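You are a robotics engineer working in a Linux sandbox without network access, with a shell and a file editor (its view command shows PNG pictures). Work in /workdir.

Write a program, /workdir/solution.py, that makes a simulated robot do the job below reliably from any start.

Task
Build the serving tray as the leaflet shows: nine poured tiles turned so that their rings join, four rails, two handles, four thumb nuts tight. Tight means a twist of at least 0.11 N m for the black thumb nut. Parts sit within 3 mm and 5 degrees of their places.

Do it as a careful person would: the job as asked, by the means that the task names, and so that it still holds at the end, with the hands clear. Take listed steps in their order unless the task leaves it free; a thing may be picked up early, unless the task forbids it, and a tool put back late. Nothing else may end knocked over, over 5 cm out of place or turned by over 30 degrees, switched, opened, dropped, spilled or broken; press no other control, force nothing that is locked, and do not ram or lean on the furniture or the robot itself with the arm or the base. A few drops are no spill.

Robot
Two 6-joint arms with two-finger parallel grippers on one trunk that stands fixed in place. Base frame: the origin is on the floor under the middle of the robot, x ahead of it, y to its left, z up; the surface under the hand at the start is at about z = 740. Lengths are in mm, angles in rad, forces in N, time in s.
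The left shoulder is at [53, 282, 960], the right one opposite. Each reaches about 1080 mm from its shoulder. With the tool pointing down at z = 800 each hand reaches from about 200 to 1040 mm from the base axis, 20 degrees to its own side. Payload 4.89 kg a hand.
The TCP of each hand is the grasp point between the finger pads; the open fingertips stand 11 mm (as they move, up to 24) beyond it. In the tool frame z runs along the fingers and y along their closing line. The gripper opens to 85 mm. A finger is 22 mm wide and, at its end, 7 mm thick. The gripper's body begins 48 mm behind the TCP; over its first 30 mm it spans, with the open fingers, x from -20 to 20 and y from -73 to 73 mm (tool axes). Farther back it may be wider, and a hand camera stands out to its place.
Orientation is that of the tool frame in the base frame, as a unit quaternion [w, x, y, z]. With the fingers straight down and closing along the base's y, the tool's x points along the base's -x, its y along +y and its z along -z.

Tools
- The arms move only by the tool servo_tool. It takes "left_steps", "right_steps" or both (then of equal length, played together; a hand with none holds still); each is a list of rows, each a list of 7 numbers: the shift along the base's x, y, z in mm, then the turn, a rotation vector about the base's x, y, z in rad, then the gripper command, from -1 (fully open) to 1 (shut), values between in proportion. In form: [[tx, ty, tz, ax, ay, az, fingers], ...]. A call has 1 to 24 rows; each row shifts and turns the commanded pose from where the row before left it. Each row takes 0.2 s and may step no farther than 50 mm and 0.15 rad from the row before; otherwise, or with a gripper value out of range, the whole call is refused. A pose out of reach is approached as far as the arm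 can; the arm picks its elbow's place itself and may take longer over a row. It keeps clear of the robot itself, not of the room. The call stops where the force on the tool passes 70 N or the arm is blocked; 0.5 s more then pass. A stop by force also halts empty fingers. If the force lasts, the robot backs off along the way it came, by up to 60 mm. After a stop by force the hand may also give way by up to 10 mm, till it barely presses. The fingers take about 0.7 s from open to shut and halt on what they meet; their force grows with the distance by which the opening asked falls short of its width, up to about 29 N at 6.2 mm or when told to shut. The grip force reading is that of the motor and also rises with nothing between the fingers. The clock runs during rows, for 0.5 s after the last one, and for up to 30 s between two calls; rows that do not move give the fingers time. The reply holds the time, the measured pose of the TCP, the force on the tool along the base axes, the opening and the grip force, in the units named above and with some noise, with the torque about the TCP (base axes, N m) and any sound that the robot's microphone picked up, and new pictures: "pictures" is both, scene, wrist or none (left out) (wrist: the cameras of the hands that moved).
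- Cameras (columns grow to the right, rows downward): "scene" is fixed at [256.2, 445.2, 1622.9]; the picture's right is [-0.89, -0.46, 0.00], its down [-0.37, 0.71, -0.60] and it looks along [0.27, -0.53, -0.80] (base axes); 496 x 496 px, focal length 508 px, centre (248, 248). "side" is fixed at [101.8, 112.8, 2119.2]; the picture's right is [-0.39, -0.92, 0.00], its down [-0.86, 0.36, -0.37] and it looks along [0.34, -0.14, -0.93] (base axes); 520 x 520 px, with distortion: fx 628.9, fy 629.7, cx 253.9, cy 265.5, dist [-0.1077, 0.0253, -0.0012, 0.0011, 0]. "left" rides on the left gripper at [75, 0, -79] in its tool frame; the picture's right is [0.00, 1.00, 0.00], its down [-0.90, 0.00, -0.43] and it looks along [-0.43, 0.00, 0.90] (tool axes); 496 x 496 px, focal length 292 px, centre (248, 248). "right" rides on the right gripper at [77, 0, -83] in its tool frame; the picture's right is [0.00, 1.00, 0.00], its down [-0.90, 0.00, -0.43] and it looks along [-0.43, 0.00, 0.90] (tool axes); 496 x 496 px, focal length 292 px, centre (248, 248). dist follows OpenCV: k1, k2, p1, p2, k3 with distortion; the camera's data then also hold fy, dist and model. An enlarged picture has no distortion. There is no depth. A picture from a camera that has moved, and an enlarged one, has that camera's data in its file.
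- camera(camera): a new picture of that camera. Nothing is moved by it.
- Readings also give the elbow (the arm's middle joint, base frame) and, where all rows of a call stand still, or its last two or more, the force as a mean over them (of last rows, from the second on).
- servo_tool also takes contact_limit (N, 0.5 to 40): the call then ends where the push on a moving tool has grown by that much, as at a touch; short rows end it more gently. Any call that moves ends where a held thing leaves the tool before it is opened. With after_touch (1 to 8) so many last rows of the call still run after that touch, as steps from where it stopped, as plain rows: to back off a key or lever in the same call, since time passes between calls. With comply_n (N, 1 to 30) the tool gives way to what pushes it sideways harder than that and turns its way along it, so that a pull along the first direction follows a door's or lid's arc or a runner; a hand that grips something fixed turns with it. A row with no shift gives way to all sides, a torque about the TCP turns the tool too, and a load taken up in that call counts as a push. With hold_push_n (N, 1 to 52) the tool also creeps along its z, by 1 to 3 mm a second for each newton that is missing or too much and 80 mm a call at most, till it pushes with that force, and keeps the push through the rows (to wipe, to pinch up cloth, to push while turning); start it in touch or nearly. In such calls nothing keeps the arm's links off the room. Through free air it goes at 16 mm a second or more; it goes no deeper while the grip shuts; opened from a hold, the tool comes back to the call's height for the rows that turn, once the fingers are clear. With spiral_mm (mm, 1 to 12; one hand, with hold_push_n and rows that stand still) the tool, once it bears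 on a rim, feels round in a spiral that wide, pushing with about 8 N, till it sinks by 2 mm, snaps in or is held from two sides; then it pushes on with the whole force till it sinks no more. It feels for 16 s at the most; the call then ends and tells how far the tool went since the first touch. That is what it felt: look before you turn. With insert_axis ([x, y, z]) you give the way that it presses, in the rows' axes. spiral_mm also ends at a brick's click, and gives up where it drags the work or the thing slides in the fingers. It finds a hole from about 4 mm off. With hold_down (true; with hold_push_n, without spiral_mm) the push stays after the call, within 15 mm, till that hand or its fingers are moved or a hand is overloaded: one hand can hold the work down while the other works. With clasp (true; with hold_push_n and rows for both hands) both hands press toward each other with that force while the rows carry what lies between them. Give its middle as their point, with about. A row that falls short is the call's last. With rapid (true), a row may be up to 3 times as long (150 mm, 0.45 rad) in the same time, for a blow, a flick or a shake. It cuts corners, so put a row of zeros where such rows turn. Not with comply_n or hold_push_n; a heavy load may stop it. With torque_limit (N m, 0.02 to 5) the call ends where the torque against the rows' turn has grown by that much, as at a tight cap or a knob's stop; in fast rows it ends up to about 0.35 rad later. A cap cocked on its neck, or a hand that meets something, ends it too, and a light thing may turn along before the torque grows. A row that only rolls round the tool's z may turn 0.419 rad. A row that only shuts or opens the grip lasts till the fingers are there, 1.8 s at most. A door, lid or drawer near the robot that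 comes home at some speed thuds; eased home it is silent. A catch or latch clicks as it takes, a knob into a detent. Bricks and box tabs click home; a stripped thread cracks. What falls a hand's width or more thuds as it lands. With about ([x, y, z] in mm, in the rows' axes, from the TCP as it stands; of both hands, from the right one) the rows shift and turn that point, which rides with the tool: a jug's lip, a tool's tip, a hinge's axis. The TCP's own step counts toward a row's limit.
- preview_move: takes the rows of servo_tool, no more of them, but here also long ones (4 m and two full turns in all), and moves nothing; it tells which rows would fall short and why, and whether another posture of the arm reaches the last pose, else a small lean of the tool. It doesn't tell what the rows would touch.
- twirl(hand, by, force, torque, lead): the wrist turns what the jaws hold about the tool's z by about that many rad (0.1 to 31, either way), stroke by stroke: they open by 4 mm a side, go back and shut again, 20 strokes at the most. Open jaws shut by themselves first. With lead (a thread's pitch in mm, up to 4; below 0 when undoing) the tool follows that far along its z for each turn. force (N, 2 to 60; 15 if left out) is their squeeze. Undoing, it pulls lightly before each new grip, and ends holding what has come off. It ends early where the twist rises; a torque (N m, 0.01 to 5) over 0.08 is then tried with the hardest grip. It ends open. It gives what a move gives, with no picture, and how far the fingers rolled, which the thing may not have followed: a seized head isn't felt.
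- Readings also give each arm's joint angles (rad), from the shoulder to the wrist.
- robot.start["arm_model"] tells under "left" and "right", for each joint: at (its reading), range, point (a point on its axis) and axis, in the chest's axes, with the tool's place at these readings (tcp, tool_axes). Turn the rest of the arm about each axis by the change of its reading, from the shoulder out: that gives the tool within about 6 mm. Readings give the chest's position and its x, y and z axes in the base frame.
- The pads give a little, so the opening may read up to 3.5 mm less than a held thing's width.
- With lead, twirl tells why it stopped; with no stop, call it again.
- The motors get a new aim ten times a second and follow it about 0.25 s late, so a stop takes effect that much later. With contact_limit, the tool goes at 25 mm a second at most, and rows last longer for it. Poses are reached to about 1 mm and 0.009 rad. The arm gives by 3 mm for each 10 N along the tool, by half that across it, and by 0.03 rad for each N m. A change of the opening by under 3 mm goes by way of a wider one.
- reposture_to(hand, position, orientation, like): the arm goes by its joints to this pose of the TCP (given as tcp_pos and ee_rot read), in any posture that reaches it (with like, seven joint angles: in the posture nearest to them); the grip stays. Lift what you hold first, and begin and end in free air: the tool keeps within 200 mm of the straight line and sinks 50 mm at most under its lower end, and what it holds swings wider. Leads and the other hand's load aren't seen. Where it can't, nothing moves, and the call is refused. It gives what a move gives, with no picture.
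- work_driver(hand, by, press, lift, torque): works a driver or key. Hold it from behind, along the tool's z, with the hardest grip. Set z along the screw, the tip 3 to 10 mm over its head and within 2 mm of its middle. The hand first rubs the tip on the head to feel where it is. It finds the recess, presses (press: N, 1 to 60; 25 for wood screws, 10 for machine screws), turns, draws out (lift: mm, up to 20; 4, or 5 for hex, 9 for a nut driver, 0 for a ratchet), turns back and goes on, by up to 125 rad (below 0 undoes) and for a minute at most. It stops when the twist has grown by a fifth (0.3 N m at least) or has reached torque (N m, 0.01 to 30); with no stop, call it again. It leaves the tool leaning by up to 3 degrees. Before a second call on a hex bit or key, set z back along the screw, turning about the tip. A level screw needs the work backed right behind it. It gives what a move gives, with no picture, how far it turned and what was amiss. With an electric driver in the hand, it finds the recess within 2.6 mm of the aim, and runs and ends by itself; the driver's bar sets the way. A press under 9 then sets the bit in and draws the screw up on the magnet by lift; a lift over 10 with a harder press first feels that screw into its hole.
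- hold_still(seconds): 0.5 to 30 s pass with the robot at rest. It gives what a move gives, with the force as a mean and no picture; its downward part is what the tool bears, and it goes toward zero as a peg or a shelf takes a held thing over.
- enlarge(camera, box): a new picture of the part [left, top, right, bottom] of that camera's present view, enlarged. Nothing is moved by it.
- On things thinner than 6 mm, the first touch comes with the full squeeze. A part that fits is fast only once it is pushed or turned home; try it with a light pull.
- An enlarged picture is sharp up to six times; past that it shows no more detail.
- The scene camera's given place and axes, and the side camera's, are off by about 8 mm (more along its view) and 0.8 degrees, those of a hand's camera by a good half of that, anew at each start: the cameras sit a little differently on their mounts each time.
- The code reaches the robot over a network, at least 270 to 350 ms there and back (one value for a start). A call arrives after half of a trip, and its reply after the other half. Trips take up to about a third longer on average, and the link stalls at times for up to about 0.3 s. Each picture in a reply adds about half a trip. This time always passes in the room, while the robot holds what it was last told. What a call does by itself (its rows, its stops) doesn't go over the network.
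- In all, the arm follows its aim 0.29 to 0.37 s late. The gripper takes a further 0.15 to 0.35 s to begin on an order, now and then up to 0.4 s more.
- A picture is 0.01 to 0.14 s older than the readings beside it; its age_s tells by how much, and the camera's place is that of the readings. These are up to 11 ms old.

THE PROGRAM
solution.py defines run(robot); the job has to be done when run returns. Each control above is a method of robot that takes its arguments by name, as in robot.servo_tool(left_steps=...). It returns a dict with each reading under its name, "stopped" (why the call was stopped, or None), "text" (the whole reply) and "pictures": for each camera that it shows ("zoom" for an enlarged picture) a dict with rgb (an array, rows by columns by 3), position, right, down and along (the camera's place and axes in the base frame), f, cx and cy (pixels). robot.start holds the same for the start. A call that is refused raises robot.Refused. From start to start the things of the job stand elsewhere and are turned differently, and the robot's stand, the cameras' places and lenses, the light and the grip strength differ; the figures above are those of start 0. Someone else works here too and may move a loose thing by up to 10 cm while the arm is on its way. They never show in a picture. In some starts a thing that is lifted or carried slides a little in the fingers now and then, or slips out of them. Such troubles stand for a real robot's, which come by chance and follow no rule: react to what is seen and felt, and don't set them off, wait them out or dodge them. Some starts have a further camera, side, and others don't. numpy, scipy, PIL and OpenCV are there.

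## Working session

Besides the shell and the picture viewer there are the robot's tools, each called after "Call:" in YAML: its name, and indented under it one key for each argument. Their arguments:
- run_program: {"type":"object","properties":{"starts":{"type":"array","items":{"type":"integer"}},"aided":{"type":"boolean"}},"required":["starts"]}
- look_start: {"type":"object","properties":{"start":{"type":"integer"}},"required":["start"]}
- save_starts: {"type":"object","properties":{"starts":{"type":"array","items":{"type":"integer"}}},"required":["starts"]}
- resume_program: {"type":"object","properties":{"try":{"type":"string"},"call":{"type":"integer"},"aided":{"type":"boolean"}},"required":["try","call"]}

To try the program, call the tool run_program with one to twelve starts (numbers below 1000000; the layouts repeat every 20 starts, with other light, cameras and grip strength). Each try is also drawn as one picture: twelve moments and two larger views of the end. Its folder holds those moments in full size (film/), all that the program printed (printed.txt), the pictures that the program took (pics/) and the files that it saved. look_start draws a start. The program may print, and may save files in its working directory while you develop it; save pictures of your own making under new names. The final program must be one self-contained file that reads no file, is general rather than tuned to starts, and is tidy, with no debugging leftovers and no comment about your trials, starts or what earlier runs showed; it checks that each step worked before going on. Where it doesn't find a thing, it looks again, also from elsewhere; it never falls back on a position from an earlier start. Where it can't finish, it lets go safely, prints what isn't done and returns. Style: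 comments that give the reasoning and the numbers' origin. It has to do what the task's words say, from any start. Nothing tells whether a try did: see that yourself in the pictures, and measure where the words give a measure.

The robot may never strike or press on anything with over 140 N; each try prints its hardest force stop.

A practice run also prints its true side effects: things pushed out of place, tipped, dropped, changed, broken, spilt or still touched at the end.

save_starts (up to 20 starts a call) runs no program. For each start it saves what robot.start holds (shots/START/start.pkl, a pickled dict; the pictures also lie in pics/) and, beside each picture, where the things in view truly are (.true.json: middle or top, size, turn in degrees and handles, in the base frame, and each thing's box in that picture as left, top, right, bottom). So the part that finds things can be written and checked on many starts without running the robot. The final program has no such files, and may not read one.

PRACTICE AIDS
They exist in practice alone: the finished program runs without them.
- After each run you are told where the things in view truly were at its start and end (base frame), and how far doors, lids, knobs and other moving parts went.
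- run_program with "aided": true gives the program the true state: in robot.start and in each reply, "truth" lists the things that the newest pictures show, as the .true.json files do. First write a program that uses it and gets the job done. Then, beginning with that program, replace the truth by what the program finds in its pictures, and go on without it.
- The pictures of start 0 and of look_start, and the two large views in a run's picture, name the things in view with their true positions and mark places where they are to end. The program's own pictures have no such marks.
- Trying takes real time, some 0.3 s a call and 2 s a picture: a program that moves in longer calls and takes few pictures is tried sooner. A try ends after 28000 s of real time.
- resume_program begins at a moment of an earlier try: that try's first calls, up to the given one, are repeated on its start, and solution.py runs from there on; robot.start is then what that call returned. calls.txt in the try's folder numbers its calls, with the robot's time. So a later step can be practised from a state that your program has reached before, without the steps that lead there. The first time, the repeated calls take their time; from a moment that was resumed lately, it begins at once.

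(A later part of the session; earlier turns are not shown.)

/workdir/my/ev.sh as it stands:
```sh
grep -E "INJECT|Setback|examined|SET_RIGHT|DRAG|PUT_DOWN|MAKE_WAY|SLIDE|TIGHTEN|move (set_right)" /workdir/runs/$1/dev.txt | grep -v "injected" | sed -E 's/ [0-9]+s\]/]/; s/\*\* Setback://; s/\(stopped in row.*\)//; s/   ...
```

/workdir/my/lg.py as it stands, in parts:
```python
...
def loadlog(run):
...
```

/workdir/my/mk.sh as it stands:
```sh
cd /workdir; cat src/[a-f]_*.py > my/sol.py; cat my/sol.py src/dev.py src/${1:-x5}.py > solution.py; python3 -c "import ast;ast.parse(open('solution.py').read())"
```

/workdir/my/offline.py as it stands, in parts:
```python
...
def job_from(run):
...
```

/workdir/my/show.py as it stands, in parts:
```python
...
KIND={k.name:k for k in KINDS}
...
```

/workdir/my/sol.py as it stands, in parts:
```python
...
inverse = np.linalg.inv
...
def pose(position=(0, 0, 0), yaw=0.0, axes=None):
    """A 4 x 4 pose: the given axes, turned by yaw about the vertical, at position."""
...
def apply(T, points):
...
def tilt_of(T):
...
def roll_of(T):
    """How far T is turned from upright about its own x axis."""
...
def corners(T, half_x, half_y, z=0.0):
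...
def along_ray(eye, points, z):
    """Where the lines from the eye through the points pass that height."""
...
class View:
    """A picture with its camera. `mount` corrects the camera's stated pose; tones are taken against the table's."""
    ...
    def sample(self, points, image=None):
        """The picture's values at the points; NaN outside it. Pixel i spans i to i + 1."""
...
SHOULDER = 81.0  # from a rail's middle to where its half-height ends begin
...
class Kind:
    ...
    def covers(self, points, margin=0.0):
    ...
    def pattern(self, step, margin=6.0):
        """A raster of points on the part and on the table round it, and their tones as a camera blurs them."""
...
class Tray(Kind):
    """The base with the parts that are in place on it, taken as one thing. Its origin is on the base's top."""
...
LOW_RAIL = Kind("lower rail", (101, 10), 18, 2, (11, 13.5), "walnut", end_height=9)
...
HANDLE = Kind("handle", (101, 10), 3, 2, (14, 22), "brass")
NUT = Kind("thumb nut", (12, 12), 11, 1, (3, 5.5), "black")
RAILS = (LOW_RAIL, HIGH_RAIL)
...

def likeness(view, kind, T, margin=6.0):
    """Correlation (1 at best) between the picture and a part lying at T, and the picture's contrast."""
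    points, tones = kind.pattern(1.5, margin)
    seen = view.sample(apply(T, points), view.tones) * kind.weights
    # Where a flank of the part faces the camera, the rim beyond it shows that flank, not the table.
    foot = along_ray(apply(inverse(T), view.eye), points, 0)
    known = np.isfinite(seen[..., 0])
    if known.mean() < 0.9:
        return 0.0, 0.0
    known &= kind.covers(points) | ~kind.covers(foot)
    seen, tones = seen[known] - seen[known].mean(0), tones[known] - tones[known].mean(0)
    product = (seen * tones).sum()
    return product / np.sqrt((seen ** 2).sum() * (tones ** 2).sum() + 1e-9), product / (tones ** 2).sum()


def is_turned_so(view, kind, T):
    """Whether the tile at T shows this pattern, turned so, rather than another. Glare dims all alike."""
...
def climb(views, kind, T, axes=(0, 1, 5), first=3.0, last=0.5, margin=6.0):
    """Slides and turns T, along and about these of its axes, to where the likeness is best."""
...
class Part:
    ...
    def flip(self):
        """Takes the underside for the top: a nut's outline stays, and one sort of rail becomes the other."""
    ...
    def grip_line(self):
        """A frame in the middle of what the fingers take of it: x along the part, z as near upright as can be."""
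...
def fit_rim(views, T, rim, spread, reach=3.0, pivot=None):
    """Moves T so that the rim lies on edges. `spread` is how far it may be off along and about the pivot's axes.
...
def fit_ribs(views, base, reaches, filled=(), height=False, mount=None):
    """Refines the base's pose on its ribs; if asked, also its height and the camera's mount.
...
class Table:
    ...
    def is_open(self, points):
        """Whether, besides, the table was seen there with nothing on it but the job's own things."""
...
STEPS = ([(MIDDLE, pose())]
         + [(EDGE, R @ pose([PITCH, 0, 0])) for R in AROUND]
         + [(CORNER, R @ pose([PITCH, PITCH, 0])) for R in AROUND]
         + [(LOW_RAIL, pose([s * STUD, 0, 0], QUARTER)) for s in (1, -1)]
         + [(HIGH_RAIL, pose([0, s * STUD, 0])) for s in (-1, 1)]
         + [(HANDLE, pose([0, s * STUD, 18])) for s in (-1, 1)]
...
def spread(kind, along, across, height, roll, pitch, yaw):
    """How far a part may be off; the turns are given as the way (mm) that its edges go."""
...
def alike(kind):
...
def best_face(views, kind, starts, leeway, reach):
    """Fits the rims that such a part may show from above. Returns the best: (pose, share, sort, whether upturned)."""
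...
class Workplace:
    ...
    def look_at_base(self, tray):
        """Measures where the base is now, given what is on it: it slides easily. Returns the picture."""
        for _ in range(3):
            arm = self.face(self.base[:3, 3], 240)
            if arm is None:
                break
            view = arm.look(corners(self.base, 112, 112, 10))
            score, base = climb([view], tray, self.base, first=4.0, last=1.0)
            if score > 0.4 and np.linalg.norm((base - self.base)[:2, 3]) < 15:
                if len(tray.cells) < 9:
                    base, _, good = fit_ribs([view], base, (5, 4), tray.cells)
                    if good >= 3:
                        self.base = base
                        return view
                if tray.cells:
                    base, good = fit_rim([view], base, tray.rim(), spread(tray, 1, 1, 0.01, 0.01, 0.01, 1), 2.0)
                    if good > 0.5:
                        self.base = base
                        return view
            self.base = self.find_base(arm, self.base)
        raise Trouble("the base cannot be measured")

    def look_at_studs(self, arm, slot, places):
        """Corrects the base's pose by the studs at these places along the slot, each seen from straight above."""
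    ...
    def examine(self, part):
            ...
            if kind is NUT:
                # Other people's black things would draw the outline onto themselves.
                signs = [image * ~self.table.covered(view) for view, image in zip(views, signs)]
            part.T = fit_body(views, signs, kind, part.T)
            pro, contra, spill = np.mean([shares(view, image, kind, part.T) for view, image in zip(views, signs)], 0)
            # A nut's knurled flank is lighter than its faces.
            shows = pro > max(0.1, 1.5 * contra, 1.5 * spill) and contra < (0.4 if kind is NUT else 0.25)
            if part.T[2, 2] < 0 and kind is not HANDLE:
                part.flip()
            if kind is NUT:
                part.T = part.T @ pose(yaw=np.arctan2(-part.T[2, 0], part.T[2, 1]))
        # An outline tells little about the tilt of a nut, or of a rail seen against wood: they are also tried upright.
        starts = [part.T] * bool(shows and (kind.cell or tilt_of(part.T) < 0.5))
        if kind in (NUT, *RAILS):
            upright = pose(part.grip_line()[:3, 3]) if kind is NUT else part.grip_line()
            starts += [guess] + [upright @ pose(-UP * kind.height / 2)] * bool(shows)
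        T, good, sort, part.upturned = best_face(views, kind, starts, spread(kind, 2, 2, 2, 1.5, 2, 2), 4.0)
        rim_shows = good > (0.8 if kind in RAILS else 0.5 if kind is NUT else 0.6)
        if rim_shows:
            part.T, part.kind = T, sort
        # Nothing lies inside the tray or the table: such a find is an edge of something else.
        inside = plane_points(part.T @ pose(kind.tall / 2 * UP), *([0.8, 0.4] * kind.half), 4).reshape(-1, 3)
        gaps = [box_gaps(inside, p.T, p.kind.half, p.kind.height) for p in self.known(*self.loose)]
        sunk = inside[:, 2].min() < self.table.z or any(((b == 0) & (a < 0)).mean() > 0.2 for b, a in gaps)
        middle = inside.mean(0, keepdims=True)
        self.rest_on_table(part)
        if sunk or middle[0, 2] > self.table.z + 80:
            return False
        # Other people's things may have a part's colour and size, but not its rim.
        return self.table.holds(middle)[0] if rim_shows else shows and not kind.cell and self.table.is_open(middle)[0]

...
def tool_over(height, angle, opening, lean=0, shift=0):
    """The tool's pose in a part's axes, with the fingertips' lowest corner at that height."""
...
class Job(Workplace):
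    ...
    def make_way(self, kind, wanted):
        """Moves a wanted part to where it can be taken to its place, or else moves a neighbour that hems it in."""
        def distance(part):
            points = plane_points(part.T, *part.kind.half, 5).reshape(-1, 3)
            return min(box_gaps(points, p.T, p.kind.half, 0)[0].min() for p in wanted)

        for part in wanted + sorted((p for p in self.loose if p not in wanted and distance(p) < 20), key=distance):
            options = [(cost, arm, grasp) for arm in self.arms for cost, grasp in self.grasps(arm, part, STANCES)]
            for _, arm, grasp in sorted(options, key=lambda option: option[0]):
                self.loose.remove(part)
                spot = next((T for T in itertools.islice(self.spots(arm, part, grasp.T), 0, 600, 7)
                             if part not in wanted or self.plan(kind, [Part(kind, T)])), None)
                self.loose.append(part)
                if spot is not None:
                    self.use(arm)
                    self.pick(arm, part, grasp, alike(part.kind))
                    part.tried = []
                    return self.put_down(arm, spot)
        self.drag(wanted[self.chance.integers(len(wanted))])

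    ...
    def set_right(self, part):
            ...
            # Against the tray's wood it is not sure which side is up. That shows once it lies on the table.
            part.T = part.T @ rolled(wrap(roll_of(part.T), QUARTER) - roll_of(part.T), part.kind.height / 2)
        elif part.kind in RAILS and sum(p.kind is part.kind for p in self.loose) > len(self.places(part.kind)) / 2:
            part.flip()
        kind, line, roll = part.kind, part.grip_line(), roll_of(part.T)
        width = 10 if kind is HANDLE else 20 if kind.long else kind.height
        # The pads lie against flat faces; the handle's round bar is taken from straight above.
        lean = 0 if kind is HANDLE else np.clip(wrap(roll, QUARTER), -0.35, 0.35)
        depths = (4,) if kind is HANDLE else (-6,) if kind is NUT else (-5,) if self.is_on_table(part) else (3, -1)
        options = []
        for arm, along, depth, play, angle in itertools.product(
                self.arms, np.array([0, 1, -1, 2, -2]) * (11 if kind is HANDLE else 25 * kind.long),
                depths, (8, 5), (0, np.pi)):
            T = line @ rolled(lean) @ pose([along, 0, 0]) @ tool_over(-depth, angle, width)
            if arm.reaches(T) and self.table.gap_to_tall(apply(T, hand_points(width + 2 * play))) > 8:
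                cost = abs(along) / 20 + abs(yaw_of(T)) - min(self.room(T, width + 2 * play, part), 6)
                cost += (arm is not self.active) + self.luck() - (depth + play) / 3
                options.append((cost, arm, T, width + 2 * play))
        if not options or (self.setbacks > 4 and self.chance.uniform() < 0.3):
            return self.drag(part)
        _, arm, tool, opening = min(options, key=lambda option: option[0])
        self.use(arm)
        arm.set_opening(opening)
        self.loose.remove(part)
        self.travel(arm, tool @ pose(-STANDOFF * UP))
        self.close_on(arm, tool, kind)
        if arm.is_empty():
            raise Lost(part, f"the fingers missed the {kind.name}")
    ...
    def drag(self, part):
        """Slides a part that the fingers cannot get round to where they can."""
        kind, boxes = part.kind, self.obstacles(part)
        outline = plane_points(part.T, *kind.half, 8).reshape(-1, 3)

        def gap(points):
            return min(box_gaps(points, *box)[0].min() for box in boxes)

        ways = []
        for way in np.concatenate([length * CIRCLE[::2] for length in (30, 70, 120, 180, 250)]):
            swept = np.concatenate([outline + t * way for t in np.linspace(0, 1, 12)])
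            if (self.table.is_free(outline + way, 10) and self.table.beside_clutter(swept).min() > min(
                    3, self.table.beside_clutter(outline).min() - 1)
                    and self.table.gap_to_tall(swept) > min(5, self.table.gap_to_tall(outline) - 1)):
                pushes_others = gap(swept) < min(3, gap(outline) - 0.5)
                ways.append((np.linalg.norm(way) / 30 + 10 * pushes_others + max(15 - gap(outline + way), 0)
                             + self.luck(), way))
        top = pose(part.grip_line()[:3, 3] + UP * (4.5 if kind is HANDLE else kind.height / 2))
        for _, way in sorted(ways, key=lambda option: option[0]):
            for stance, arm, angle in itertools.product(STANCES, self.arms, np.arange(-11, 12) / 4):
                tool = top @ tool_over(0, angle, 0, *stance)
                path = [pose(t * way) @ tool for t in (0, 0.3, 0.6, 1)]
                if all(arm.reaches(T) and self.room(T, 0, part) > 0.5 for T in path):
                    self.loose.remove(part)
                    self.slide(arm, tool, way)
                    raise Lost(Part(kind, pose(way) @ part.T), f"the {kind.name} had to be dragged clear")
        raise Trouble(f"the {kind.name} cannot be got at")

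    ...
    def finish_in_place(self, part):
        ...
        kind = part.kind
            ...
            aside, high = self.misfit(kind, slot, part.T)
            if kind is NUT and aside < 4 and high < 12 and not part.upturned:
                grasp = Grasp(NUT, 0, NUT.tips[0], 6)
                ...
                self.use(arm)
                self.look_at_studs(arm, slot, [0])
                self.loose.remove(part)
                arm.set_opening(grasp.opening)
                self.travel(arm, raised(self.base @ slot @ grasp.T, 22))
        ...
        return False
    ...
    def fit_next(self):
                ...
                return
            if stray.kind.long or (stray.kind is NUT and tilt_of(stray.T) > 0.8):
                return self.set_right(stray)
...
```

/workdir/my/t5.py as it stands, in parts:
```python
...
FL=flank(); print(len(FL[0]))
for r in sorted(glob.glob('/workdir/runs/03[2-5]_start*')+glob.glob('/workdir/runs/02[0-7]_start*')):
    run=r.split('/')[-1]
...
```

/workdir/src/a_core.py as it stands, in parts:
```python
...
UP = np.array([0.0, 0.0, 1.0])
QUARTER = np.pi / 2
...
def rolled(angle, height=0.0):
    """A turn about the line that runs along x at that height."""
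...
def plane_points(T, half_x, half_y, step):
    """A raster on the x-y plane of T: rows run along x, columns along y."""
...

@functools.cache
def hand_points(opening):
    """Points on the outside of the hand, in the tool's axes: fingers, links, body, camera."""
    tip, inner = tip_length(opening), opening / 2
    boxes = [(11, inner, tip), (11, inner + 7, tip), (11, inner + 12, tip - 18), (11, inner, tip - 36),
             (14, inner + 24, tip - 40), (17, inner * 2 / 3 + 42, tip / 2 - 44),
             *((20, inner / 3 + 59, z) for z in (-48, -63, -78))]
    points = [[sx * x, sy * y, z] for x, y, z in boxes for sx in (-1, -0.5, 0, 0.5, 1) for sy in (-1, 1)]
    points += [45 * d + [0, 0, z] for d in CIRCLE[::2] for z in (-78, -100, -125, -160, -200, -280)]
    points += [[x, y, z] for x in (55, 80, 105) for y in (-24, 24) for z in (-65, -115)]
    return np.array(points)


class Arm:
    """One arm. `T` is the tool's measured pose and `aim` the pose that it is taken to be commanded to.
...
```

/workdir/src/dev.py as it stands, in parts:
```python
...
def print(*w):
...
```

```bash
cd /workdir/my; sed -i "s#+glob.glob('/workdir/runs/02\[0-7\]_start\*')##" t5.py; timeout 550 python3 t5.py; cat > t6.py <<'E'
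from offline import *
def like2(view, kind, T, spare, margin=6.0):
    points, tones = kind.pattern(1.5, margin)
    seen = view.sample(apply(T, points), view.tones) * kind.weights
    foot = along_ray(apply(inverse(T), view.eye), points, 0)
    known = np.isfinite(seen[..., 0])
    if known.mean() < 0.9: return 0
    known &= kind.covers(points) | ~kind.covers(foot)
    seen, tones = seen[known] - seen[known].mean(0), tones[known] - tones[known].mean(0)
    e=np.linalg.norm(seen-tones,axis=1); k=e<=np.quantile(e,1-spare)
    seen,tones=seen[k]-seen[k].mean(0),tones[k]-tones[k].mean(0)
    return (seen*tones).sum()/np.sqrt((seen**2).sum()*(tones**2).sum())
run='035_start328'; j=job_from(run); log,notes=loadlog(run)
for i in (97,):
  for m in [a.mount for a in j.arms]:
    v=View(pic(log,i),m); tray=Tray(STEPS[:1])
    for sh in ((0,0),(53,0),(-53,0),(0,53),(0,-53),(20,10)):
        sc,b=climb([v],tray,j.base@pose([*sh,0]),first=4.0,last=1.0)
        print(sh,round(sc,2),(b-j.base)[:2,3].round(),[round(like2(v,tray,b,s),2) for s in (0,.06,.12)],fit_ribs([v],b,(5,4),tray.cells)[2])
E
python3 t6.py; cd ..; grep -h "climb look_at_base" runs/03[2-5]*/dev.txt | awk '{print $NF}' | sort -n | uniq -c | head -30
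```

```text
73
032_start104 325 upper rail mid z 765.8 roll -3 up 0.91 flank [0.47, 0.56]
032_start201 352 upper rail mid z 768.9 roll 97 up 0.69 flank [0.46, 0.46]
032_start211 271 lower rail mid z 757.5 roll 8 up 0.97 flank [0.62, 0.64]
033_start300 324 lower rail mid z 748.8 roll -1 up 0.93 flank [0.57, 0.5]
033_start300 376 upper rail mid z 748.6 roll 132 up 0.58 flank [0.58, 0.79]
033_start300 397 upper rail mid z 749.5 roll 19 up 0.88 flank [0.54, 0.5]
033_start309 324 upper rail mid z 746.2 roll 64 up 0.62 flank [0.73, 0.92]
033_start309 330 upper rail mid z 756.0 roll 128 up 0.74 flank [0.72, 0.94]
033_start309 343 upper rail mid z 748.5 roll 69 up 0.58 flank [0.75, 0.93]
033_start309 364 upper rail mid z 748.1 roll -3 up 0.95 flank [0.46, 0.51]
033_start310 349 lower rail mid z 754.7 roll -87 up 0.66 flank [0.56, 0.55]
033_start311 298 lower rail mid z 746.0 roll 147 up 0.97 flank [0.48, 0.46]
034_start323 308 lower rail mid z 748.9 roll -1 up 0.97 flank [0.51, 0.49]
034_start323 331 lower rail mid z 760.6 roll 12 up 0.96 flank [0.63, 0.64]
034_start323 382 upper rail mid z 748.9 roll 88 up 0.63 flank [0.73, 0.95]
034_start323 401 upper rail mid z 749.2 roll -4 up 0.99 flank [0.48, 0.54]
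034_start323 418 upper rail mid z 748.4 roll -9 up 1.00 flank [0.53, 0.52]
034_start323 440 upper rail mid z 749.0 roll 89 up 0.58 flank [0.69, 0.93]
034_start323 459 upper rail mid z 743.3 roll -4 up 0.86 flank [0.44, 0.46]
035_start324 317 lower rail mid z 770.1 roll -37 up 0.69 flank [0.59, 0.56]
035_start324 400 upper rail mid z 748.9 roll -34 up 0.94 flank [0.44, 0.51]
035_start324 438 upper rail mid z 748.4 roll -4 up 0.96 flank [0.47, 0.49]
035_start325 355 lower rail mid z 745.3 roll 64 up 0.85 flank [0.66, 0.68]
035_start325 361 lower rail mid z 791.8 roll -1 up 0.91 flank [0.41, 0.52]
035_start325 414 lower rail mid z 748.4 roll -3 up 0.94 flank [0.57, 0.54]
035_start325 432 lower rail mid z 748.4 roll -2 up 0.95 flank [0.56, 0.54]
035_start325 488 lower rail mid z 748.7 roll -3 up 0.95 flank [0.53, 0.53]
035_start325 538 lower rail mid z 749.8 roll 88 up 0.65 flank [0.95, 0.7]
035_start325 559 upper rail mid z 748.8 roll -3 up 0.97 flank [0.56, 0.53]
035_start326 356 lower rail mid z 749.4 roll 149 up 0.96 flank [0.61, 0.66]
035_start326 382 lower rail mid z 762.7 roll 121 up 0.67 flank [0.91, 0.73]
035_start326 449 lower rail mid z 748.6 roll 89 up 0.55 flank [0.92, 0.68]
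035_start326 471 lower rail mid z 748.4 roll -2 up 0.89 flank [0.62, 0.6]
035_start326 522 lower rail mid z 749.7 roll 28 up 0.90 flank [0.55, 0.54]
035_start326 572 lower rail mid z 750.3 roll -91 up 0.62 flank [0.7, 0.96]
035_start326 593 upper rail mid z 749.6 roll -2 up 0.92 flank [0.52, 0.57]
035_start327 307 lower rail mid z 763.0 roll -20 up 0.89 flank [0.51, 0.49]
035_start327 385 lower rail mid z 749.9 roll 0 up 0.56 flank [0.71, 0.94]
035_start327 421 lower rail mid z 749.0 roll -92 up 0.57 flank [0.68, 0.93]
035_start327 442 upper rail mid z 749.8 roll 0 up 0.86 flank [0.59, 0.59]
035_start330 339 lower rail mid z 767.7 roll 92 up 0.65 flank [0.91, 0.7]
035_start330 398 lower rail mid z 749.5 roll 87 up 0.50 flank [0.97, 0.71]
035_start330 419 lower rail mid z 749.1 roll -1 up 0.99 flank [0.6, 0.54]
035_start330 470 lower rail mid z 747.9 roll 36 up 0.93 flank [0.5, 0.52]
035_start330 511 lower rail mid z 749.3 roll 1 up 0.92 flank [0.57, 0.65]
035_start330 541 lower rail mid z 748.9 roll 4 up 0.97 flank [0.61, 0.6]
035_start330 573 lower rail mid z 749.9 roll -87 up 0.63 flank [0.7, 0.95]
035_start330 594 upper rail mid z 749.4 roll -8 up 0.94 flank [0.53, 0.53]
035_start331 308 lower rail mid z 746.0 roll 147 up 0.97 flank [0.52, 0.5]
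035_start331 333 lower rail mid z 748.3 roll 70 up 0.82 flank [0.51, 0.58]
035_start331 339 lower rail mid z 791.7 roll -2 up 0.90 flank [0.48, 0.47]
035_start331 418 lower rail mid z 746.3 roll 38 up 0.97 flank [0.52, 0.5]
035_start331 468 lower rail mid z 750.9 roll 43 up 0.69 flank [0.96, 0.7]
035_start331 493 lower rail mid z 750.0 roll 39 up 0.65 flank [0.94, 0.67]
035_start331 510 lower rail mid z 749.4 roll 41 up 0.67 flank [0.95, 0.7]
035_start331 530 lower rail mid z 749.2 roll -5 up 0.68 flank [0.95, 0.7]
035_start331 547 lower rail mid z 748.7 roll -5 up 0.70 flank [0.95, 0.71]
(0, 0) 0.18 [0. 0.] [0.18, 0.58, 0.69] 8
(53, 0) 0.03 [56. -2.] [0.03, 0.13, 0.2] 6
(-53, 0) 0.0 [-53.   2.] [0, 0, 0] 8
(0, 53) 0.04 [ 2. 53.] [0.04, 0.14, 0.19] 8
(0, -53) 0.05 [ -1. -27.] [0.05, 0.29, 0.4] 0
(20, 10) 0.18 [-0.  0.] [0.18, 0.58, 0.69] 8
(0, 0) 0.25 [0. 0.] [0.25, 0.77, 0.83] 38
(53, 0) 0.06 [53. -2.] [0.06, 0.2, 0.3] 19
(-53, 0) 0.0 [-53.   2.] [0, 0, 0] 20
(0, 53) 0.07 [ 2. 53.] [0.07, 0.2, 0.29] 20
(0, -53) 0.0 [ -2. -53.] [0, 0, 0] 20
(20, 10) 0.25 [-0.  0.] [0.25, 0.77, 0.83] 38
     15 0.25
      1 0.41
      1 0.42
      1 0.46
      1 0.52
      1 0.55
      1 0.64
      1 0.66
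      2 0.67
      1 0.72
      1 0.73
      3 0.74
      6 0.75
      7 0.76
      9 0.77
     26 0.78
     22 0.79
     22 0.80
     29 0.81
     63 0.82
    145 0.83
    112 0.84
    131 0.85
    172 0.86
    189 0.87
    161 0.88
     44 0.89
     17 0.90
```

```bash
cd /workdir/my; cat >> t6.py <<'E'
print()
import re
for run in ('035_start328','033_start300','034_start323'):
    j=job_from(run); log,notes=loadlog(run)
    i=[int(l[1:].split()[0]) for l in open(f'/workdir/runs/{run}/dev.txt') if 'climb look_at_base' in l][0]
    h=log[i][1]['camera']; v=View(pic(log,i),j.arms[h=='right'].mount); tray=Tray()
    for sh in ((0,0),(53,0),(-53,0),(0,53),(0,-53)):
        sc,b=climb([v],tray,j.base@pose([*sh,0]),first=4.0,last=1.0)
        print(sh,round(sc,2),(b-j.base)[:2,3].round(),[round(like2(v,tray,b,s),2) for s in (0,.06,.1)],fit_ribs([v],b,(5,4),tray.cells)[2])
E
python3 t6.py | tail -16; cd ..; grep -H "climb look_at_base" runs/03[2-5]*/dev.txt | awk '$NF<0.7 && $NF>0.3' | cut -c1-150; grep -c FIND_BASE runs/03[2-4]*/dev.txt | grep -v ":1$"
```

```text
(0, 0) 0.79 [0. 0.] [0.79, 0.79, 0.81] 48
(53, 0) 0.37 [53. -2.] [0.37, 0.47, 0.51] 32
(-53, 0) 0.0 [-53.   2.] [0, 0, 0] 32
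(0, 53) 0.45 [ 2. 53.] [0.45, 0.52, 0.58] 32
(0, -53) 0.0 [ -2. -53.] [0, 0, 0] 32
(0, 0) 0.75 [0. 0.] [0.75, 0.78, 0.79] 48
(53, 0) 0.31 [53.  2.] [0.31, 0.39, 0.41] 32
(-53, 0) 0.0 [-53.  -2.] [0, 0, 0] 32
(0, 53) 0.0 [-2. 53.] [0, 0, 0] 32
(0, -53) 0.38 [  2. -53.] [0.38, 0.49, 0.54] 32
(0, 0) 0.77 [0. 0.] [0.77, 0.8, 0.81] 48
(53, 0) 0.31 [53. -0.] [0.31, 0.39, 0.44] 32
(-53, 0) 0.0 [-53.   0.] [0, 0, 0] 32
(0, 53) 0.35 [ 0. 49.] [0.35, 0.41, 0.47] 32
(0, -53) 0.32 [  1. -53.] [0.32, 0.48, 0.53] 32
runs/033_start310/dev.txt:[119 259s]     climb look_at_base base [0. 0. 0.] [0. 0. 0.] 0.42
runs/033_start310/dev.txt:[176 374s]     climb look_at_base base [0. 1. 0.] [0.  0.  0.6] 0.66
runs/033_start310/dev.txt:[187 400s]     climb look_at_base base [ 0. -0.  0.] [0.  0.  0.6] 0.67
runs/035_start325/dev.txt:[141 314s]     climb look_at_base base [0. 0. 0.] [ 0.  0. -0.] 0.64
runs/035_start326/dev.txt:[122 270s]     climb look_at_base base [-0. -0.  0.] [0. 0. 0.] 0.41
runs/035_start327/dev.txt:[170 390s]     climb look_at_base base [0. 0. 0.] [0. 0. 0.] 0.67
runs/035_start329/dev.txt:[111 257s]     climb look_at_base base [0. 0. 0.] [0. 0. 0.] 0.55
runs/035_start330/dev.txt:[113 253s]     climb look_at_base base [ 0. -0.  0.] [0. 0. 0.] 0.46
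runs/035_start331/dev.txt:[100 219s]     climb look_at_base base [-0.  0.  0.] [0.  0.  0.6] 0.52
```

```bash
cd /workdir; grep -H "climb look_at_base" runs/02[4-7]*/dev.txt | awk '$NF<0.66' | cut -c1-150 | head -20; cat > /tmp/e1.py <<'E'
import sys; sys.path.insert(0,'/workdir/my'); from ed import *
sub('''def likeness(view, kind, T, margin=6.0):
    """Correlation (1 at best) between the picture and a part lying at T, and the picture's contrast."""
''','''def likeness(view, kind, T, margin=6.0, hidden=0.0):
    """Correlation (1 at best) between the picture and a part lying at T, and the picture's contrast.

    `hidden` is the share of the part that may be covered by something else, and is left out where it fits worst.
    """
''')
sub('''    known &= kind.covers(points) | ~kind.covers(foot)
''','''    known &= kind.covers(points) | ~kind.covers(foot)
    if hidden:
        error = np.linalg.norm(seen - tones - (seen - tones)[known].mean(0), axis=-1)
        known &= error < np.quantile(error[known], 1 - hidden)
''')
sub('''            score, base = climb([view], tray, self.base, first=4.0, last=1.0)
            if score > 0.4 and np.linalg.norm((base - self.base)[:2, 3]) < 15:
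''','''            base = climb([view], tray, self.base, first=4.0, last=1.0)[1]
            # A dropped part covers a tenth of the tray at most. Taken one cell off, the base is under 0.6 alike.
            if likeness(view, tray, base, hidden=0.1)[0] > 0.6 and np.linalg.norm((base - self.base)[:2, 3]) < 15:
''')
sub('''def likeness(''','''@functools.cache
def flank_rim():
    """The rim of a rail that lies on its side, with its notches toward -y."""
    turns = np.array([(101, 9, 20), (101, 0, 20), (SHOULDER, 0, 20), (SHOULDER, -9, 20)])
    turns, marks = np.r_[turns, turns[::-1] * [-1, 1, 1]], []
    for a, b in zip(turns, np.roll(turns, -1, axis=0)):
        length = np.linalg.norm(b - a)
        along = (b - a) / length
        # The short edges get more than their share of the points, as they tell how the rail lies.
        marks += [(p, np.cross(UP, along)) for p in np.linspace(a + 2 * along, b - 2 * along, int(1.6 * length ** 0.5))]
    return tuple(map(np.array, zip(*marks)))


def likeness(''')
sub('''        rim_shows = good > (0.8 if kind in RAILS else 0.5 if kind is NUT else 0.6)
        if rim_shows:
''','''        if kind in RAILS and shows:
            for angle in (0, np.pi):
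                lying, share = fit_rim(views, part.grip_line() @ pose(-10 * UP, angle), flank_rim(), leeway, 4.0)
                if share > good:
                    T, good, sort = lying @ pose(10 * UP) @ rolled(QUARTER) @ pose(-9 * UP), share, LOW_RAIL
        rim_shows = good > (0.8 if kind in RAILS else 0.5 if kind is NUT else 0.6)
        if kind.cell and not any(is_turned_so(view, kind, T) for view in views if rim_shows):
            return False
        if rim_shows:
''')
sub('''        T, good, sort, part.upturned = best_face(views, kind, starts, spread(kind, 2, 2, 2, 1.5, 2, 2), 4.0)
''','''        leeway = spread(kind, 2, 2, 2, 1.5, 2, 2)
        T, good, sort, part.upturned = best_face(views, kind, starts, leeway, 4.0)
''')
sub('''        inside = plane_points(part.T @ pose(kind.tall / 2 * UP), *([0.8, 0.4] * kind.half), 4).reshape(-1, 3)
''','''        core = kind.half * [0.4 if kind is HANDLE else 0.8, 0.4]
        inside = plane_points(part.T @ pose(kind.tall / 2 * UP), *core, 4).reshape(-1, 3)
''')
sub('''else shows and not kind.cell and self.table.is_open(middle)[0]''','''else shows and self.table.is_open(middle)[0]''')
E
python3 /tmp/e1.py; sed -n 1,150p src/a_core.py
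```

```text
"""Builds the serving tray in the leaflet's order: nine tiles, four rails, two handles, four thumb nuts.

The parts have 0.5 mm of play, far less than the cameras' stated poses are off. So each hand camera is first
calibrated on the ribs of the tray's base. Then the table is mapped from above. Each part is measured from close by
before it is taken and again in the fingers, lowered by touch, and checked in its place. A part that has been
moved, has slipped out or has fallen over is searched for, set right and fitted again.

Lengths are in mm and angles in rad. A pose is a 4 x 4 matrix, in the robot's base frame unless said otherwise.
"""
import functools
import itertools

import cv2
import numpy as np
from scipy.ndimage import gaussian_filter1d, map_coordinates
from scipy.optimize import least_squares, minimize
from scipy.spatial.transform import Rotation

DOWN = np.diag([-1.0, 1.0, -1.0])
UP = np.array([0.0, 0.0, 1.0])
QUARTER = np.pi / 2
CIRCLE = np.array([[np.cos(a), np.sin(a), 0] for a in np.arange(32) * np.pi / 16])
inverse = np.linalg.inv


class Trouble(Exception):
    """A step did not work out."""


class Lost(Trouble):
    """A part is not where it was."""

    def __init__(self, part, text):
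        super().__init__(text)
        self.part = part


# ---------------------------------------------------------------- poses

def turn(vector):
    return Rotation.from_rotvec(vector).as_matrix()


def rotvec(matrix):
    return Rotation.from_matrix(matrix).as_rotvec()


def pose(position=(0, 0, 0), yaw=0.0, axes=None):
    """A 4 x 4 pose: the given axes, turned by yaw about the vertical, at position."""
    T = np.eye(4)
    T[:2, :2] = [[np.cos(yaw), -np.sin(yaw)], [np.sin(yaw), np.cos(yaw)]]
    if axes is not None:
        T[:3, :3] = T[:3, :3] @ axes
    T[:3, 3] = position
    return T


def nudged(T, x):
    """T shifted by x[:3] and turned by x[3:6], both in its own axes."""
    return T @ pose(x[:3], axes=turn(x[3:6]))


def raised(T, height):
    return pose(UP * height) @ T


def at_height(T, z):
    return raised(T, z - T[2, 3])


def apply(T, points):
    return np.asarray(points, float) @ T[:3, :3].T + T[:3, 3]


def yaw_of(T):
    """Heading, read off the y axis: that is the same for a part and for a tool pointing down."""
    return np.arctan2(-T[0, 1], T[1, 1])


def tilt_of(T):
    return np.arccos(np.clip(T[2, 2], -1, 1))


def roll_of(T):
    """How far T is turned from upright about its own x axis."""
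    return np.arctan2(T[2, 1], T[2, 2])


def rolled(angle, height=0.0):
    """A turn about the line that runs along x at that height."""
    return pose(UP * height, axes=turn([angle, 0, 0])) @ pose(-UP * height)


def between(a, b, t):
    """The pose at the share t of the way from a to b. The heading never passes 180 degrees, where the wrist ends."""
    spin = yaw_of(b) - yaw_of(a)
    lean = rotvec(turn(-UP * spin) @ b[:3, :3] @ a[:3, :3].T)
    return pose(a[:3, 3] + t * (b[:3, 3] - a[:3, 3]), t * spin, turn(t * lean) @ a[:3, :3])


def wrap(angle, period=2 * np.pi):
    return (angle + period / 2) % period - period / 2


def corners(T, half_x, half_y, z=0.0):
    return apply(T, [[sx * half_x, sy * half_y, z] for sx in (-1, 1) for sy in (-1, 1)])


def cuboid(half_x, half_y, low, high):
    return np.concatenate([corners(np.eye(4), half_x, half_y, z) for z in (low, high)])


def along_ray(eye, points, z):
    """Where the lines from the eye through the points pass that height."""
    return eye + (points - eye) * (z - eye[2]) / (points[..., 2:] - eye[2])


def plane_points(T, half_x, half_y, step):
    """A raster on the x-y plane of T: rows run along x, columns along y."""
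    x = np.arange(-round(half_x / step), round(half_x / step) + 1) * step
    y = np.arange(-round(half_y / step), round(half_y / step) + 1) * step
    return T[:3, 3] + x[:, None, None] * T[:3, 0] + y[:, None] * T[:3, 1]


# ---------------------------------------------------------------- pictures

def tone(rgb):
    """Two colour ratios and the lightness, in logarithms: a colour cast or dim light only shifts them."""
    log = np.log(np.asarray(rgb, np.float32) + 8)
    return np.stack([log[..., 0] - log[..., 1], log[..., 2] - log[..., 1], 0.5 * log.mean(-1)], -1)


class View:
    """A picture with its camera. `mount` corrects the camera's stated pose; tones are taken against the table's."""

    def __init__(self, picture, mount=np.zeros(6), table_tone=0.0):
        self.rgb = np.asarray(picture["rgb"], np.float32)
        self.tones = tone(self.rgb) - table_tone
        self.f, self.centre = picture["f"], np.array([picture["cx"], picture["cy"]])
        u, _, v = np.linalg.svd(np.stack([picture[k] for k in ("right", "down", "along")], 1))
        self.stated = pose(picture["position"], axes=u @ v)
        self.set_mount(mount)

    def set_mount(self, mount):
        self.T = nudged(self.stated, mount)
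        self.eye = self.T[:3, 3]

    def project(self, points):
        d = (np.asarray(points, float) - self.eye) @ self.T[:3, :3]
        return self.centre + self.f * d[..., :2] / np.maximum(d[..., 2:], 1e-3)
```

```bash
cd /workdir; cat > /tmp/e2.py <<'E'
import sys; sys.path.insert(0,'/workdir/my'); from ed import *
sub('''        if kind.cell and not any(is_turned_so(view, kind, T) for view in views if rim_shows):
''','''        if kind.cell and not (rim_shows and any(is_turned_so(view, kind, T) for view in views)):
''')
sub('''            part.flip()
        kind, line, roll = part.kind, part.grip_line(), roll_of(part.T)
        width = 10 if kind is HANDLE else 20 if kind.long else kind.height
''','''            part.flip()
        elif part.kind is NUT and tilt_of(part.T) < 1.2:
            # A nut that only leans is taken along its level diameter, as if it were upright. Let go, it falls flat.
            part.T = part.grip_line() @ pose(-UP * NUT.height / 2, QUARTER)
        kind, line, roll = part.kind, part.grip_line(), roll_of(part.T)
        on_rim = kind is NUT and abs(roll) > 1
        width = kind.height if on_rim else kind.width
''')
sub('''(-6,) if kind is NUT else (-5,)''','''(-6,) if on_rim else (-5,)''')
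sub('''        if not options or (self.setbacks > 4 and self.chance.uniform() < 0.3):
''','''        # On a handle that lies over by more than 115 degrees, the strip keeps the fingers from the bar.
        if not options or (kind is HANDLE and abs(roll) > 2) or (self.setbacks > 4 and self.chance.uniform() < 0.3):
''')
sub('''        top = pose(part.grip_line()[:3, 3] + UP * (4.5 if kind is HANDLE else kind.height / 2))
''','''        top = part.grip_line()[:3, 3] + UP * (4.5 if kind is HANDLE else kind.height / 2)
        if kind is HANDLE:
            top = max(top, *corners(part.T, 0, kind.half[1]), key=lambda point: point[2])
''')
sub('''                tool = top @ tool_over(0, angle, 0, *stance)''','''                tool = pose(top) @ tool_over(0, angle, 0, *stance)''')
sub('''            if kind is NUT and aside < 4 and high < 12 and not part.upturned:''','''            if kind is NUT and aside < 4 and high < 12 and tilt_of(part.T) < 0.25 and not part.upturned:''')
sub('''                self.look_at_studs(arm, slot, [0])
                self.loose.remove(part)
''','''                self.loose.remove(part)
                self.look_at_studs(arm, slot, [0])
''')
sub('''(stray.kind is NUT and tilt_of(stray.T) > 0.8)''','''(stray.kind is NUT and tilt_of(stray.T) > 0.25)''')
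E
python3 /tmp/e2.py; sh my/mk.sh x10; awk 'length>120' my/sol.py; cd my; python3 - <<'E'
from offline import *
run='035_start328'; j=job_from(run); log,notes=loadlog(run)
v=View(pic(log,97),j.arms[1].mount); tray=Tray(STEPS[:1])
print(likeness(v,tray,j.base,hidden=0.1))
run='035_start331'; log,notes=loadlog(run)
for n in [n for n in notes if isinstance(n,dict) and n['tag']=='body' and 'rail' in n['kind']][3:8]:
    views=[View(pic(log,i),m) for i,m in n['views']]
    p=Part(KIND[n['kind']],n['T']); line=p.grip_line()
    print([round(fit_rim(views,line@pose(-10*UP,a),flank_rim(),spread(LOW_RAIL,2,2,2,1.5,2,2),4.0)[1],2) for a in (0,np.pi)],len(flank_rim()[0]))
E
```

```text
(0.8238597, 1.0420297)
[0.52, 0.54] 72
[0.97, 0.71] 72
[0.94, 0.67] 72
[0.95, 0.71] 72
[0.93, 0.72] 72
```

Call:
run_program:
  starts: [325,327,328,330,331,332,333,334]

```text
start 325: the program ran to its end; ended at 2365 s after 811 calls; force stops 0; side effects: none; picture: runs/036_start325/film.png
truly, at the start (base frame, mm): 
truly, at the end (base frame, mm): studded base middle [715.0, 36.0, 762.0], turned -91.0 degrees; gold tile middle [715.0, 36.0, 757.0], turned -1.0 degrees; teal tile middle [768.0, 35.0, 757.0], turned -91.0 degrees; teal tile middle [714.0, -17.0, 757.0], turned 179.0 degrees; teal tile middle [716.0, 89.0, 757.0], turned -1.0 degrees; teal tile middle [662.0, 37.0, 757.0], turned 89.0 degrees; blue tile middle [661.0, -16.0, 757.0], turned 179.0 degrees; blue tile middle [663.0, 90.0, 757.0], turned 89.0 degrees; blue tile middle [769.0, 88.0, 757.0], turned -1.0 degrees; blue tile middle [767.0, -18.0, 757.0], turned -91.0 degrees; walnut rail middle [806.0, 34.0, 761.0], turned 89.0 degrees; walnut rail middle [623.0, 37.0, 761.0], turned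 -91.0 degrees; walnut rail middle [717.0, 127.0, 761.0], turned 179.0 degrees; walnut rail middle [713.0, -56.0, 761.0], turned 179.0 degrees; gold handle middle [716.0, 126.0, 788.0], turned 179.0 degrees; gold handle middle [713.0, -56.0, 788.0], turned -1.0 degrees
left to do: 0 | [764] injected.

start 327: the program ran to its end; ended at 1457 s after 595 calls; force stops 0; side effects: none; picture: runs/036_start327/film.png
truly, at the start (base frame, mm): 
truly, at the end (base frame, mm): 
left to do: 19 | [591] no middle tile is to be found.

start 328: the program ran to its end; ended at 2638 s after 877 calls; force stops 0; side effects: none; picture: runs/036_start328/film.png
truly, at the start (base frame, mm): 
truly, at the end (base frame, mm): studded base middle [605.0, -67.0, 762.0], turned -93.0 degrees; gold tile middle [605.0, -67.0, 757.0], turned -3.0 degrees; teal tile middle [552.0, -65.0, 757.0], turned 87.0 degrees; teal tile middle [608.0, -14.0, 757.0], turned -3.0 degrees; teal tile middle [603.0, -120.0, 757.0], turned 177.0 degrees; teal tile middle [658.0, -69.0, 757.0], turned -93.0 degrees; blue tile middle [661.0, -16.0, 757.0], turned -3.0 degrees; blue tile middle [656.0, -122.0, 757.0], turned -93.0 degrees; blue tile middle [550.0, -118.0, 757.0], turned 177.0 degrees; blue tile middle [555.0, -12.0, 757.0], turned 87.0 degrees; walnut rail middle [514.0, -63.0, 761.0], turned -92.0 degrees; walnut rail middle [696.0, -71.0, 761.0], turned -93.0 degrees; walnut rail middle [601.0, -158.0, 761.0], turned -3.0 degrees; walnut rail middle [610.0, 24.0, 761.0], turned 177.0 degrees; gold handle middle [610.0, 24.0, 788.0], turned 177.0 degrees; gold handle middle [601.0, -158.0, 788.0], turned -3.0 degrees
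left to do: 0 | [836] thumb nut has been laid down anew.

start 330: the program ran to its end; ended at 3512 s after 1321 calls; force stops 0; side effects: tile nut3 on the floor; picture: runs/036_start330/film.png
truly, at the start (base frame, mm): 
truly, at the end (base frame, mm): studded base middle [556.0, 138.0, 762.0], turned -81.0 degrees; gold tile middle [557.0, 138.0, 757.0], turned -81.0 degrees; teal tile middle [504.0, 130.0, 757.0], turned 99.0 degrees; teal tile middle [565.0, 86.0, 757.0], turned -171.0 degrees; teal tile middle [609.0, 146.0, 757.0], turned -81.0 degrees; teal tile middle [548.0, 191.0, 757.0], turned 9.0 degrees; blue tile middle [496.0, 182.0, 757.0], turned 99.0 degrees; blue tile middle [600.0, 199.0, 757.0], turned 9.0 degrees; blue tile middle [617.0, 94.0, 757.0], turned -81.0 degrees; blue tile middle [512.0, 77.0, 757.0], turned -171.0 degrees; walnut rail middle [466.0, 124.0, 761.0], turned -81.0 degrees; walnut rail middle [646.0, 152.0, 761.0], turned 99.0 degrees; walnut rail middle [571.0, 48.0, 761.0], turned 9.0 degrees; walnut rail middle [542.0, 229.0, 761.0], turned -171.0 degrees; gold handle middle [542.0, 229.0, 788.0], turned 9.0 degrees; gold handle middle [571.0, 48.0, 789.0], turned -171.0 degrees
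left to do: 1 | EXC Abort()

start 331: the program ran to its end; ended at 2447 s after 844 calls; force stops 0; side effects: none; picture: runs/036_start331/film.png
truly, at the start (base frame, mm): 
truly, at the end (base frame, mm): studded base middle [653.0, -75.0, 762.0], turned -88.0 degrees; gold tile middle [653.0, -76.0, 757.0], turned -178.0 degrees; teal tile middle [706.0, -74.0, 757.0], turned -88.0 degrees; teal tile middle [651.0, -22.0, 757.0], turned 2.0 degrees; teal tile middle [655.0, -128.0, 757.0], turned -178.0 degrees; teal tile middle [600.0, -78.0, 757.0], turned 92.0 degrees; blue tile middle [708.0, -127.0, 757.0], turned -88.0 degrees; blue tile middle [704.0, -20.0, 757.0], turned 2.0 degrees; blue tile middle [602.0, -131.0, 757.0], turned -178.0 degrees; blue tile middle [598.0, -25.0, 757.0], turned 92.0 degrees; walnut rail middle [744.0, -72.0, 761.0], turned 92.0 degrees; walnut rail middle [562.0, -79.0, 761.0], turned 92.0 degrees; walnut rail middle [657.0, -167.0, 761.0], turned -178.0 degrees; walnut rail middle [649.0, 16.0, 761.0], turned -178.0 degrees; gold handle middle [649.0, 16.0, 788.0], turned 2.0 degrees; gold handle middle [656.0, -167.0, 788.0], turned 2.0 degrees
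left to do: 0 | [805] thumb nut lay upside down and had to be turned.

start 332: the program ran to its end; ended at 2505 s after 833 calls; force stops 0; side effects: none; picture: runs/036_start332/film.png
truly, at the start (base frame, mm): 
truly, at the end (base frame, mm): studded base middle [630.0, 94.0, 762.0], turned -93.0 degrees; gold tile middle [631.0, 93.0, 757.0], turned -3.0 degrees; teal tile middle [629.0, 41.0, 757.0], turned 178.0 degrees; teal tile middle [684.0, 91.0, 757.0], turned -92.0 degrees; teal tile middle [633.0, 146.0, 757.0], turned -3.0 degrees; teal tile middle [578.0, 96.0, 757.0], turned 87.0 degrees; blue tile middle [686.0, 144.0, 757.0], turned -2.0 degrees; blue tile middle [575.0, 43.0, 757.0], turned 177.0 degrees; blue tile middle [681.0, 38.0, 757.0], turned -93.0 degrees; blue tile middle [580.0, 148.0, 757.0], turned 88.0 degrees; walnut rail middle [722.0, 89.0, 761.0], turned -93.0 degrees; walnut rail middle [539.0, 98.0, 761.0], turned -92.0 degrees; walnut rail middle [634.0, 185.0, 761.0], turned 177.0 degrees; walnut rail middle [627.0, 2.0, 761.0], turned 177.0 degrees; gold handle middle [635.0, 184.0, 788.0], turned -3.0 degrees; gold handle middle [627.0, 2.0, 788.0], turned -3.0 degrees
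left to do: 0 | [790] thumb nut lay upside down and had to be turned.

start 333: the program ran to its end; ended at 2739 s after 958 calls; force stops 0; side effects: none; picture: runs/036_start333/film.png
truly, at the start (base frame, mm): 
truly, at the end (base frame, mm): studded base middle [602.0, 35.0, 762.0], turned -93.0 degrees; gold tile middle [602.0, 34.0, 757.0], turned -3.0 degrees; teal tile middle [600.0, -19.0, 757.0], turned 177.0 degrees; teal tile middle [549.0, 37.0, 757.0], turned 87.0 degrees; teal tile middle [605.0, 87.0, 757.0], turned -3.0 degrees; teal tile middle [655.0, 32.0, 757.0], turned -93.0 degrees; blue tile middle [653.0, -21.0, 757.0], turned -93.0 degrees; blue tile middle [657.0, 84.0, 757.0], turned -3.0 degrees; blue tile middle [547.0, -16.0, 757.0], turned 177.0 degrees; blue tile middle [552.0, 90.0, 757.0], turned 87.0 degrees; walnut rail middle [511.0, 39.0, 761.0], turned -93.0 degrees; walnut rail middle [693.0, 29.0, 761.0], turned -93.0 degrees; walnut rail middle [607.0, 126.0, 761.0], turned 177.0 degrees; walnut rail middle [598.0, -56.0, 761.0], turned 177.0 degrees; gold handle middle [607.0, 125.0, 788.0], turned 177.0 degrees; gold handle middle [597.0, -57.0, 788.0], turned -3.0 degrees
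left to do: 0 | [916] thumb nut lay upside down and had to be turned.

start 334: the program ran to its end; ended at 2482 s after 841 calls; force stops 0; side effects: none; picture: runs/036_start334/film.png
truly, at the start (base frame, mm): 
truly, at the end (base frame, mm): studded base middle [672.0, -10.0, 762.0], turned -92.0 degrees; gold tile middle [672.0, -11.0, 757.0], turned -1.0 degrees; teal tile middle [670.0, -63.0, 757.0], turned 178.0 degrees; teal tile middle [725.0, -12.0, 757.0], turned -92.0 degrees; teal tile middle [619.0, -9.0, 757.0], turned 88.0 degrees; teal tile middle [673.0, 42.0, 757.0], turned -2.0 degrees; blue tile middle [727.0, 41.0, 757.0], turned -2.0 degrees; blue tile middle [620.0, 44.0, 757.0], turned 88.0 degrees; blue tile middle [618.0, -62.0, 757.0], turned 178.0 degrees; blue tile middle [724.0, -65.0, 757.0], turned -92.0 degrees; walnut rail middle [580.0, -8.0, 761.0], turned -92.0 degrees; walnut rail middle [763.0, -12.0, 761.0], turned 88.0 degrees; walnut rail middle [674.0, 81.0, 761.0], turned 179.0 degrees; walnut rail middle [669.0, -101.0, 761.0], turned 179.0 degrees; gold handle middle [674.0, 80.0, 788.0], turned -2.0 degrees; gold handle middle [669.0, -102.0, 788.0], turned 178.0 degrees
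left to do: 0 | [795] DROP
```

```bash
cd /workdir; awk '/STOCK/{f=1} f' runs/036_start327/dev.txt | head -50 | cut -c1-200; echo; sh my/ev.sh 036_start330 140 | awk '/INJECT drop thumb/{f=1} f' | head -24
```

```text
[66 152s] STOCK base [585.82  21.01 751.86] -0.1 foot 801.0 {'middle tile': [0.88], 'edge tile': [0.94, 0.93, 0.93, 0.91], 'corner tile': [0.93, 0.92, 0.92, 0.92], 'lower rail': [0.9, 0.89], 'upper ra
[68 159s]     climb look_at_base base [0. 0. 0.] [0. 0. 0.] 0.82
[68 159s]     ribs look_at_base 1 [ 0. -0.  0.] [ 0.  0. -0.] n 48 
[68 159s] PICK middle tile right [ 329. -218.  740.] yaw 0 tilt 0 lean 0.0 tips 2.5 open 62 room 54.1
[70 164s]     rim pick middle tile [-0.2 -1.   0. ] [-0.  -0.   2.4] g0.00 like -0.03
[70 164s] ** Setback: the middle tile is not where it was.
[70 164s]   RECOVER
[73 172s]     climb look_at_base base [0. 0. 0.] [ 0.  0. -0.] 0.82
[73 172s]     ribs look_at_base 1 [-0.1  0.2  0. ] [ 0.  0. -0.] n 48 
[73 172s]   SEARCH
[75 176s]   EXAMINE
[75 176s]   examined False middle tile [ 244.4 -267.3  740.2] tilt 0 roll 0 on table True
[75 176s]     shares suspects middle tile [0. 0. 0.]
[77 181s]     shares suspects middle tile [0.02 0.   0.28]
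[79 185s]     shares suspects middle tile [0.98 0.02 0.73]
[81 190s]     shares suspects middle tile [0.98 0.02 1.  ]
[83 194s]     shares suspects middle tile [1. 0. 1.]
[85 199s]     shares suspects middle tile [0. 0. 0.]
[87 203s]     shares suspects middle tile [0. 0. 0.]
[89 208s]     shares suspects middle tile [0. 0. 0.]
[92 218s]     shares suspects middle tile [0.77 0.   0.63]
[94 222s]     shares suspects middle tile [1. 0. 1.]
[96 227s]     shares suspects middle tile [1. 0. 1.]
[98 232s]     shares suspects middle tile [0. 0. 0.]
[100 236s]     shares suspects middle tile [0. 0. 0.]
[102 240s]     shares suspects middle tile [0. 0. 0.]
[102 240s] ** Setback: no middle tile is to be found.
[102 240s]   RECOVER
[105 248s]     climb look_at_base base [0. 0. 0.] [ 0.  0. -0.] 0.80
[105 248s]     ribs look_at_base 1 [ 0.4 -0.1  0. ] [0.  0.  0.1] n 48 
[105 248s]   SEARCH
[107 252s]     shares suspects middle tile [1. 0. 1.]
[109 256s]     shares suspects middle tile [1. 0. 1.]
[111 261s]     shares suspects middle tile [0.88 0.   0.68]
[113 267s]     shares suspects middle tile [0.77 0.   0.63]
[115 271s]     shares suspects middle tile [1. 0. 1.]
[117 276s]     shares suspects middle tile [1. 0. 1.]
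[119 280s]     shares suspects middle tile [0. 0. 0.]
[121 285s]     shares suspects middle tile [0. 0. 0.]
[123 289s]     shares suspects middle tile [0. 0. 0.]
[126 299s]     shares suspects middle tile [0.98 0.02 0.84]
[128 304s]     shares suspects middle tile [0.98 0.02 1.  ]
[130 308s]     shares suspects middle tile [1. 0. 1.]
[132 313s]     shares suspects middle tile [0. 0. 0.]
[134 317s]     shares suspects middle tile [0. 0. 0.]
[136 322s]     shares suspects middle tile [0. 0. 0.]
[136 322s] ** Setback: no middle tile is to be found.
[136 322s]   RECOVER
[139 330s]     climb look_at_base base [0. 0. 0.] [0. 0. 0.] 0.82
[139 330s]     ribs look_at_base 1 [-0.3  0.1  0. ] [ 0.   0.  -0.1] n 48 

[812] INJECT drop thumb nut f 0.68 roll 0.0 bottom 57
[827] examined True thumb nut [751.1 -31.3 740.1] tilt 0 roll 0 on table True
[839] TIGHTEN
[868] TIGHTEN
[880] MAKE_WAY
[886] PUT_DOWN
[899] INJECT drop thumb nut f 0.99 roll 0.0 bottom 58
[916] examined False thumb nut [471.3 199.5 755.7] tilt 79 roll 79 on table False
[924] examined False thumb nut [471.5 198.8 755.3] tilt 76 roll 76 on table False
[950] examined False thumb nut [ 752.4 343.1 -304.5] tilt 6 roll 1 on table False
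[956] no thumb nut is to be found.
[967] examined False thumb nut [472.1 199.1 752.1] tilt 90 roll 90 on table True
[995] examined False thumb nut [491.4 221.9 227.3] tilt 3 roll -3 on table False
[1003] examined False thumb nut [656. 204.3 493.2] tilt 82 roll 82 on table False
[1009] no thumb nut is to be found.
[1020] examined False thumb nut [472. 199.2 755.4] tilt 76 roll 76 on table False
[1028] examined False thumb nut [608.3 216.9 756.7] tilt 73 roll 73 on table False
[1054] examined False thumb nut [500.3 145.6 433.5] tilt 10 roll -1 on table False
[1062] no thumb nut is to be found.
[1073] examined False thumb nut [471.6 198.9 754.6] tilt 76 roll 76 on table False
[1103] examined False thumb nut [669.8 213. 275.9] tilt 86 roll 86 on table False
[1109] no thumb nut is to be found.
[1120] examined False thumb nut [471.7 199.1 754.4] tilt 76 roll 76 on table False
[1148] examined False thumb nut [486.9 127.7 507.2] tilt 67 roll 67 on table False
```

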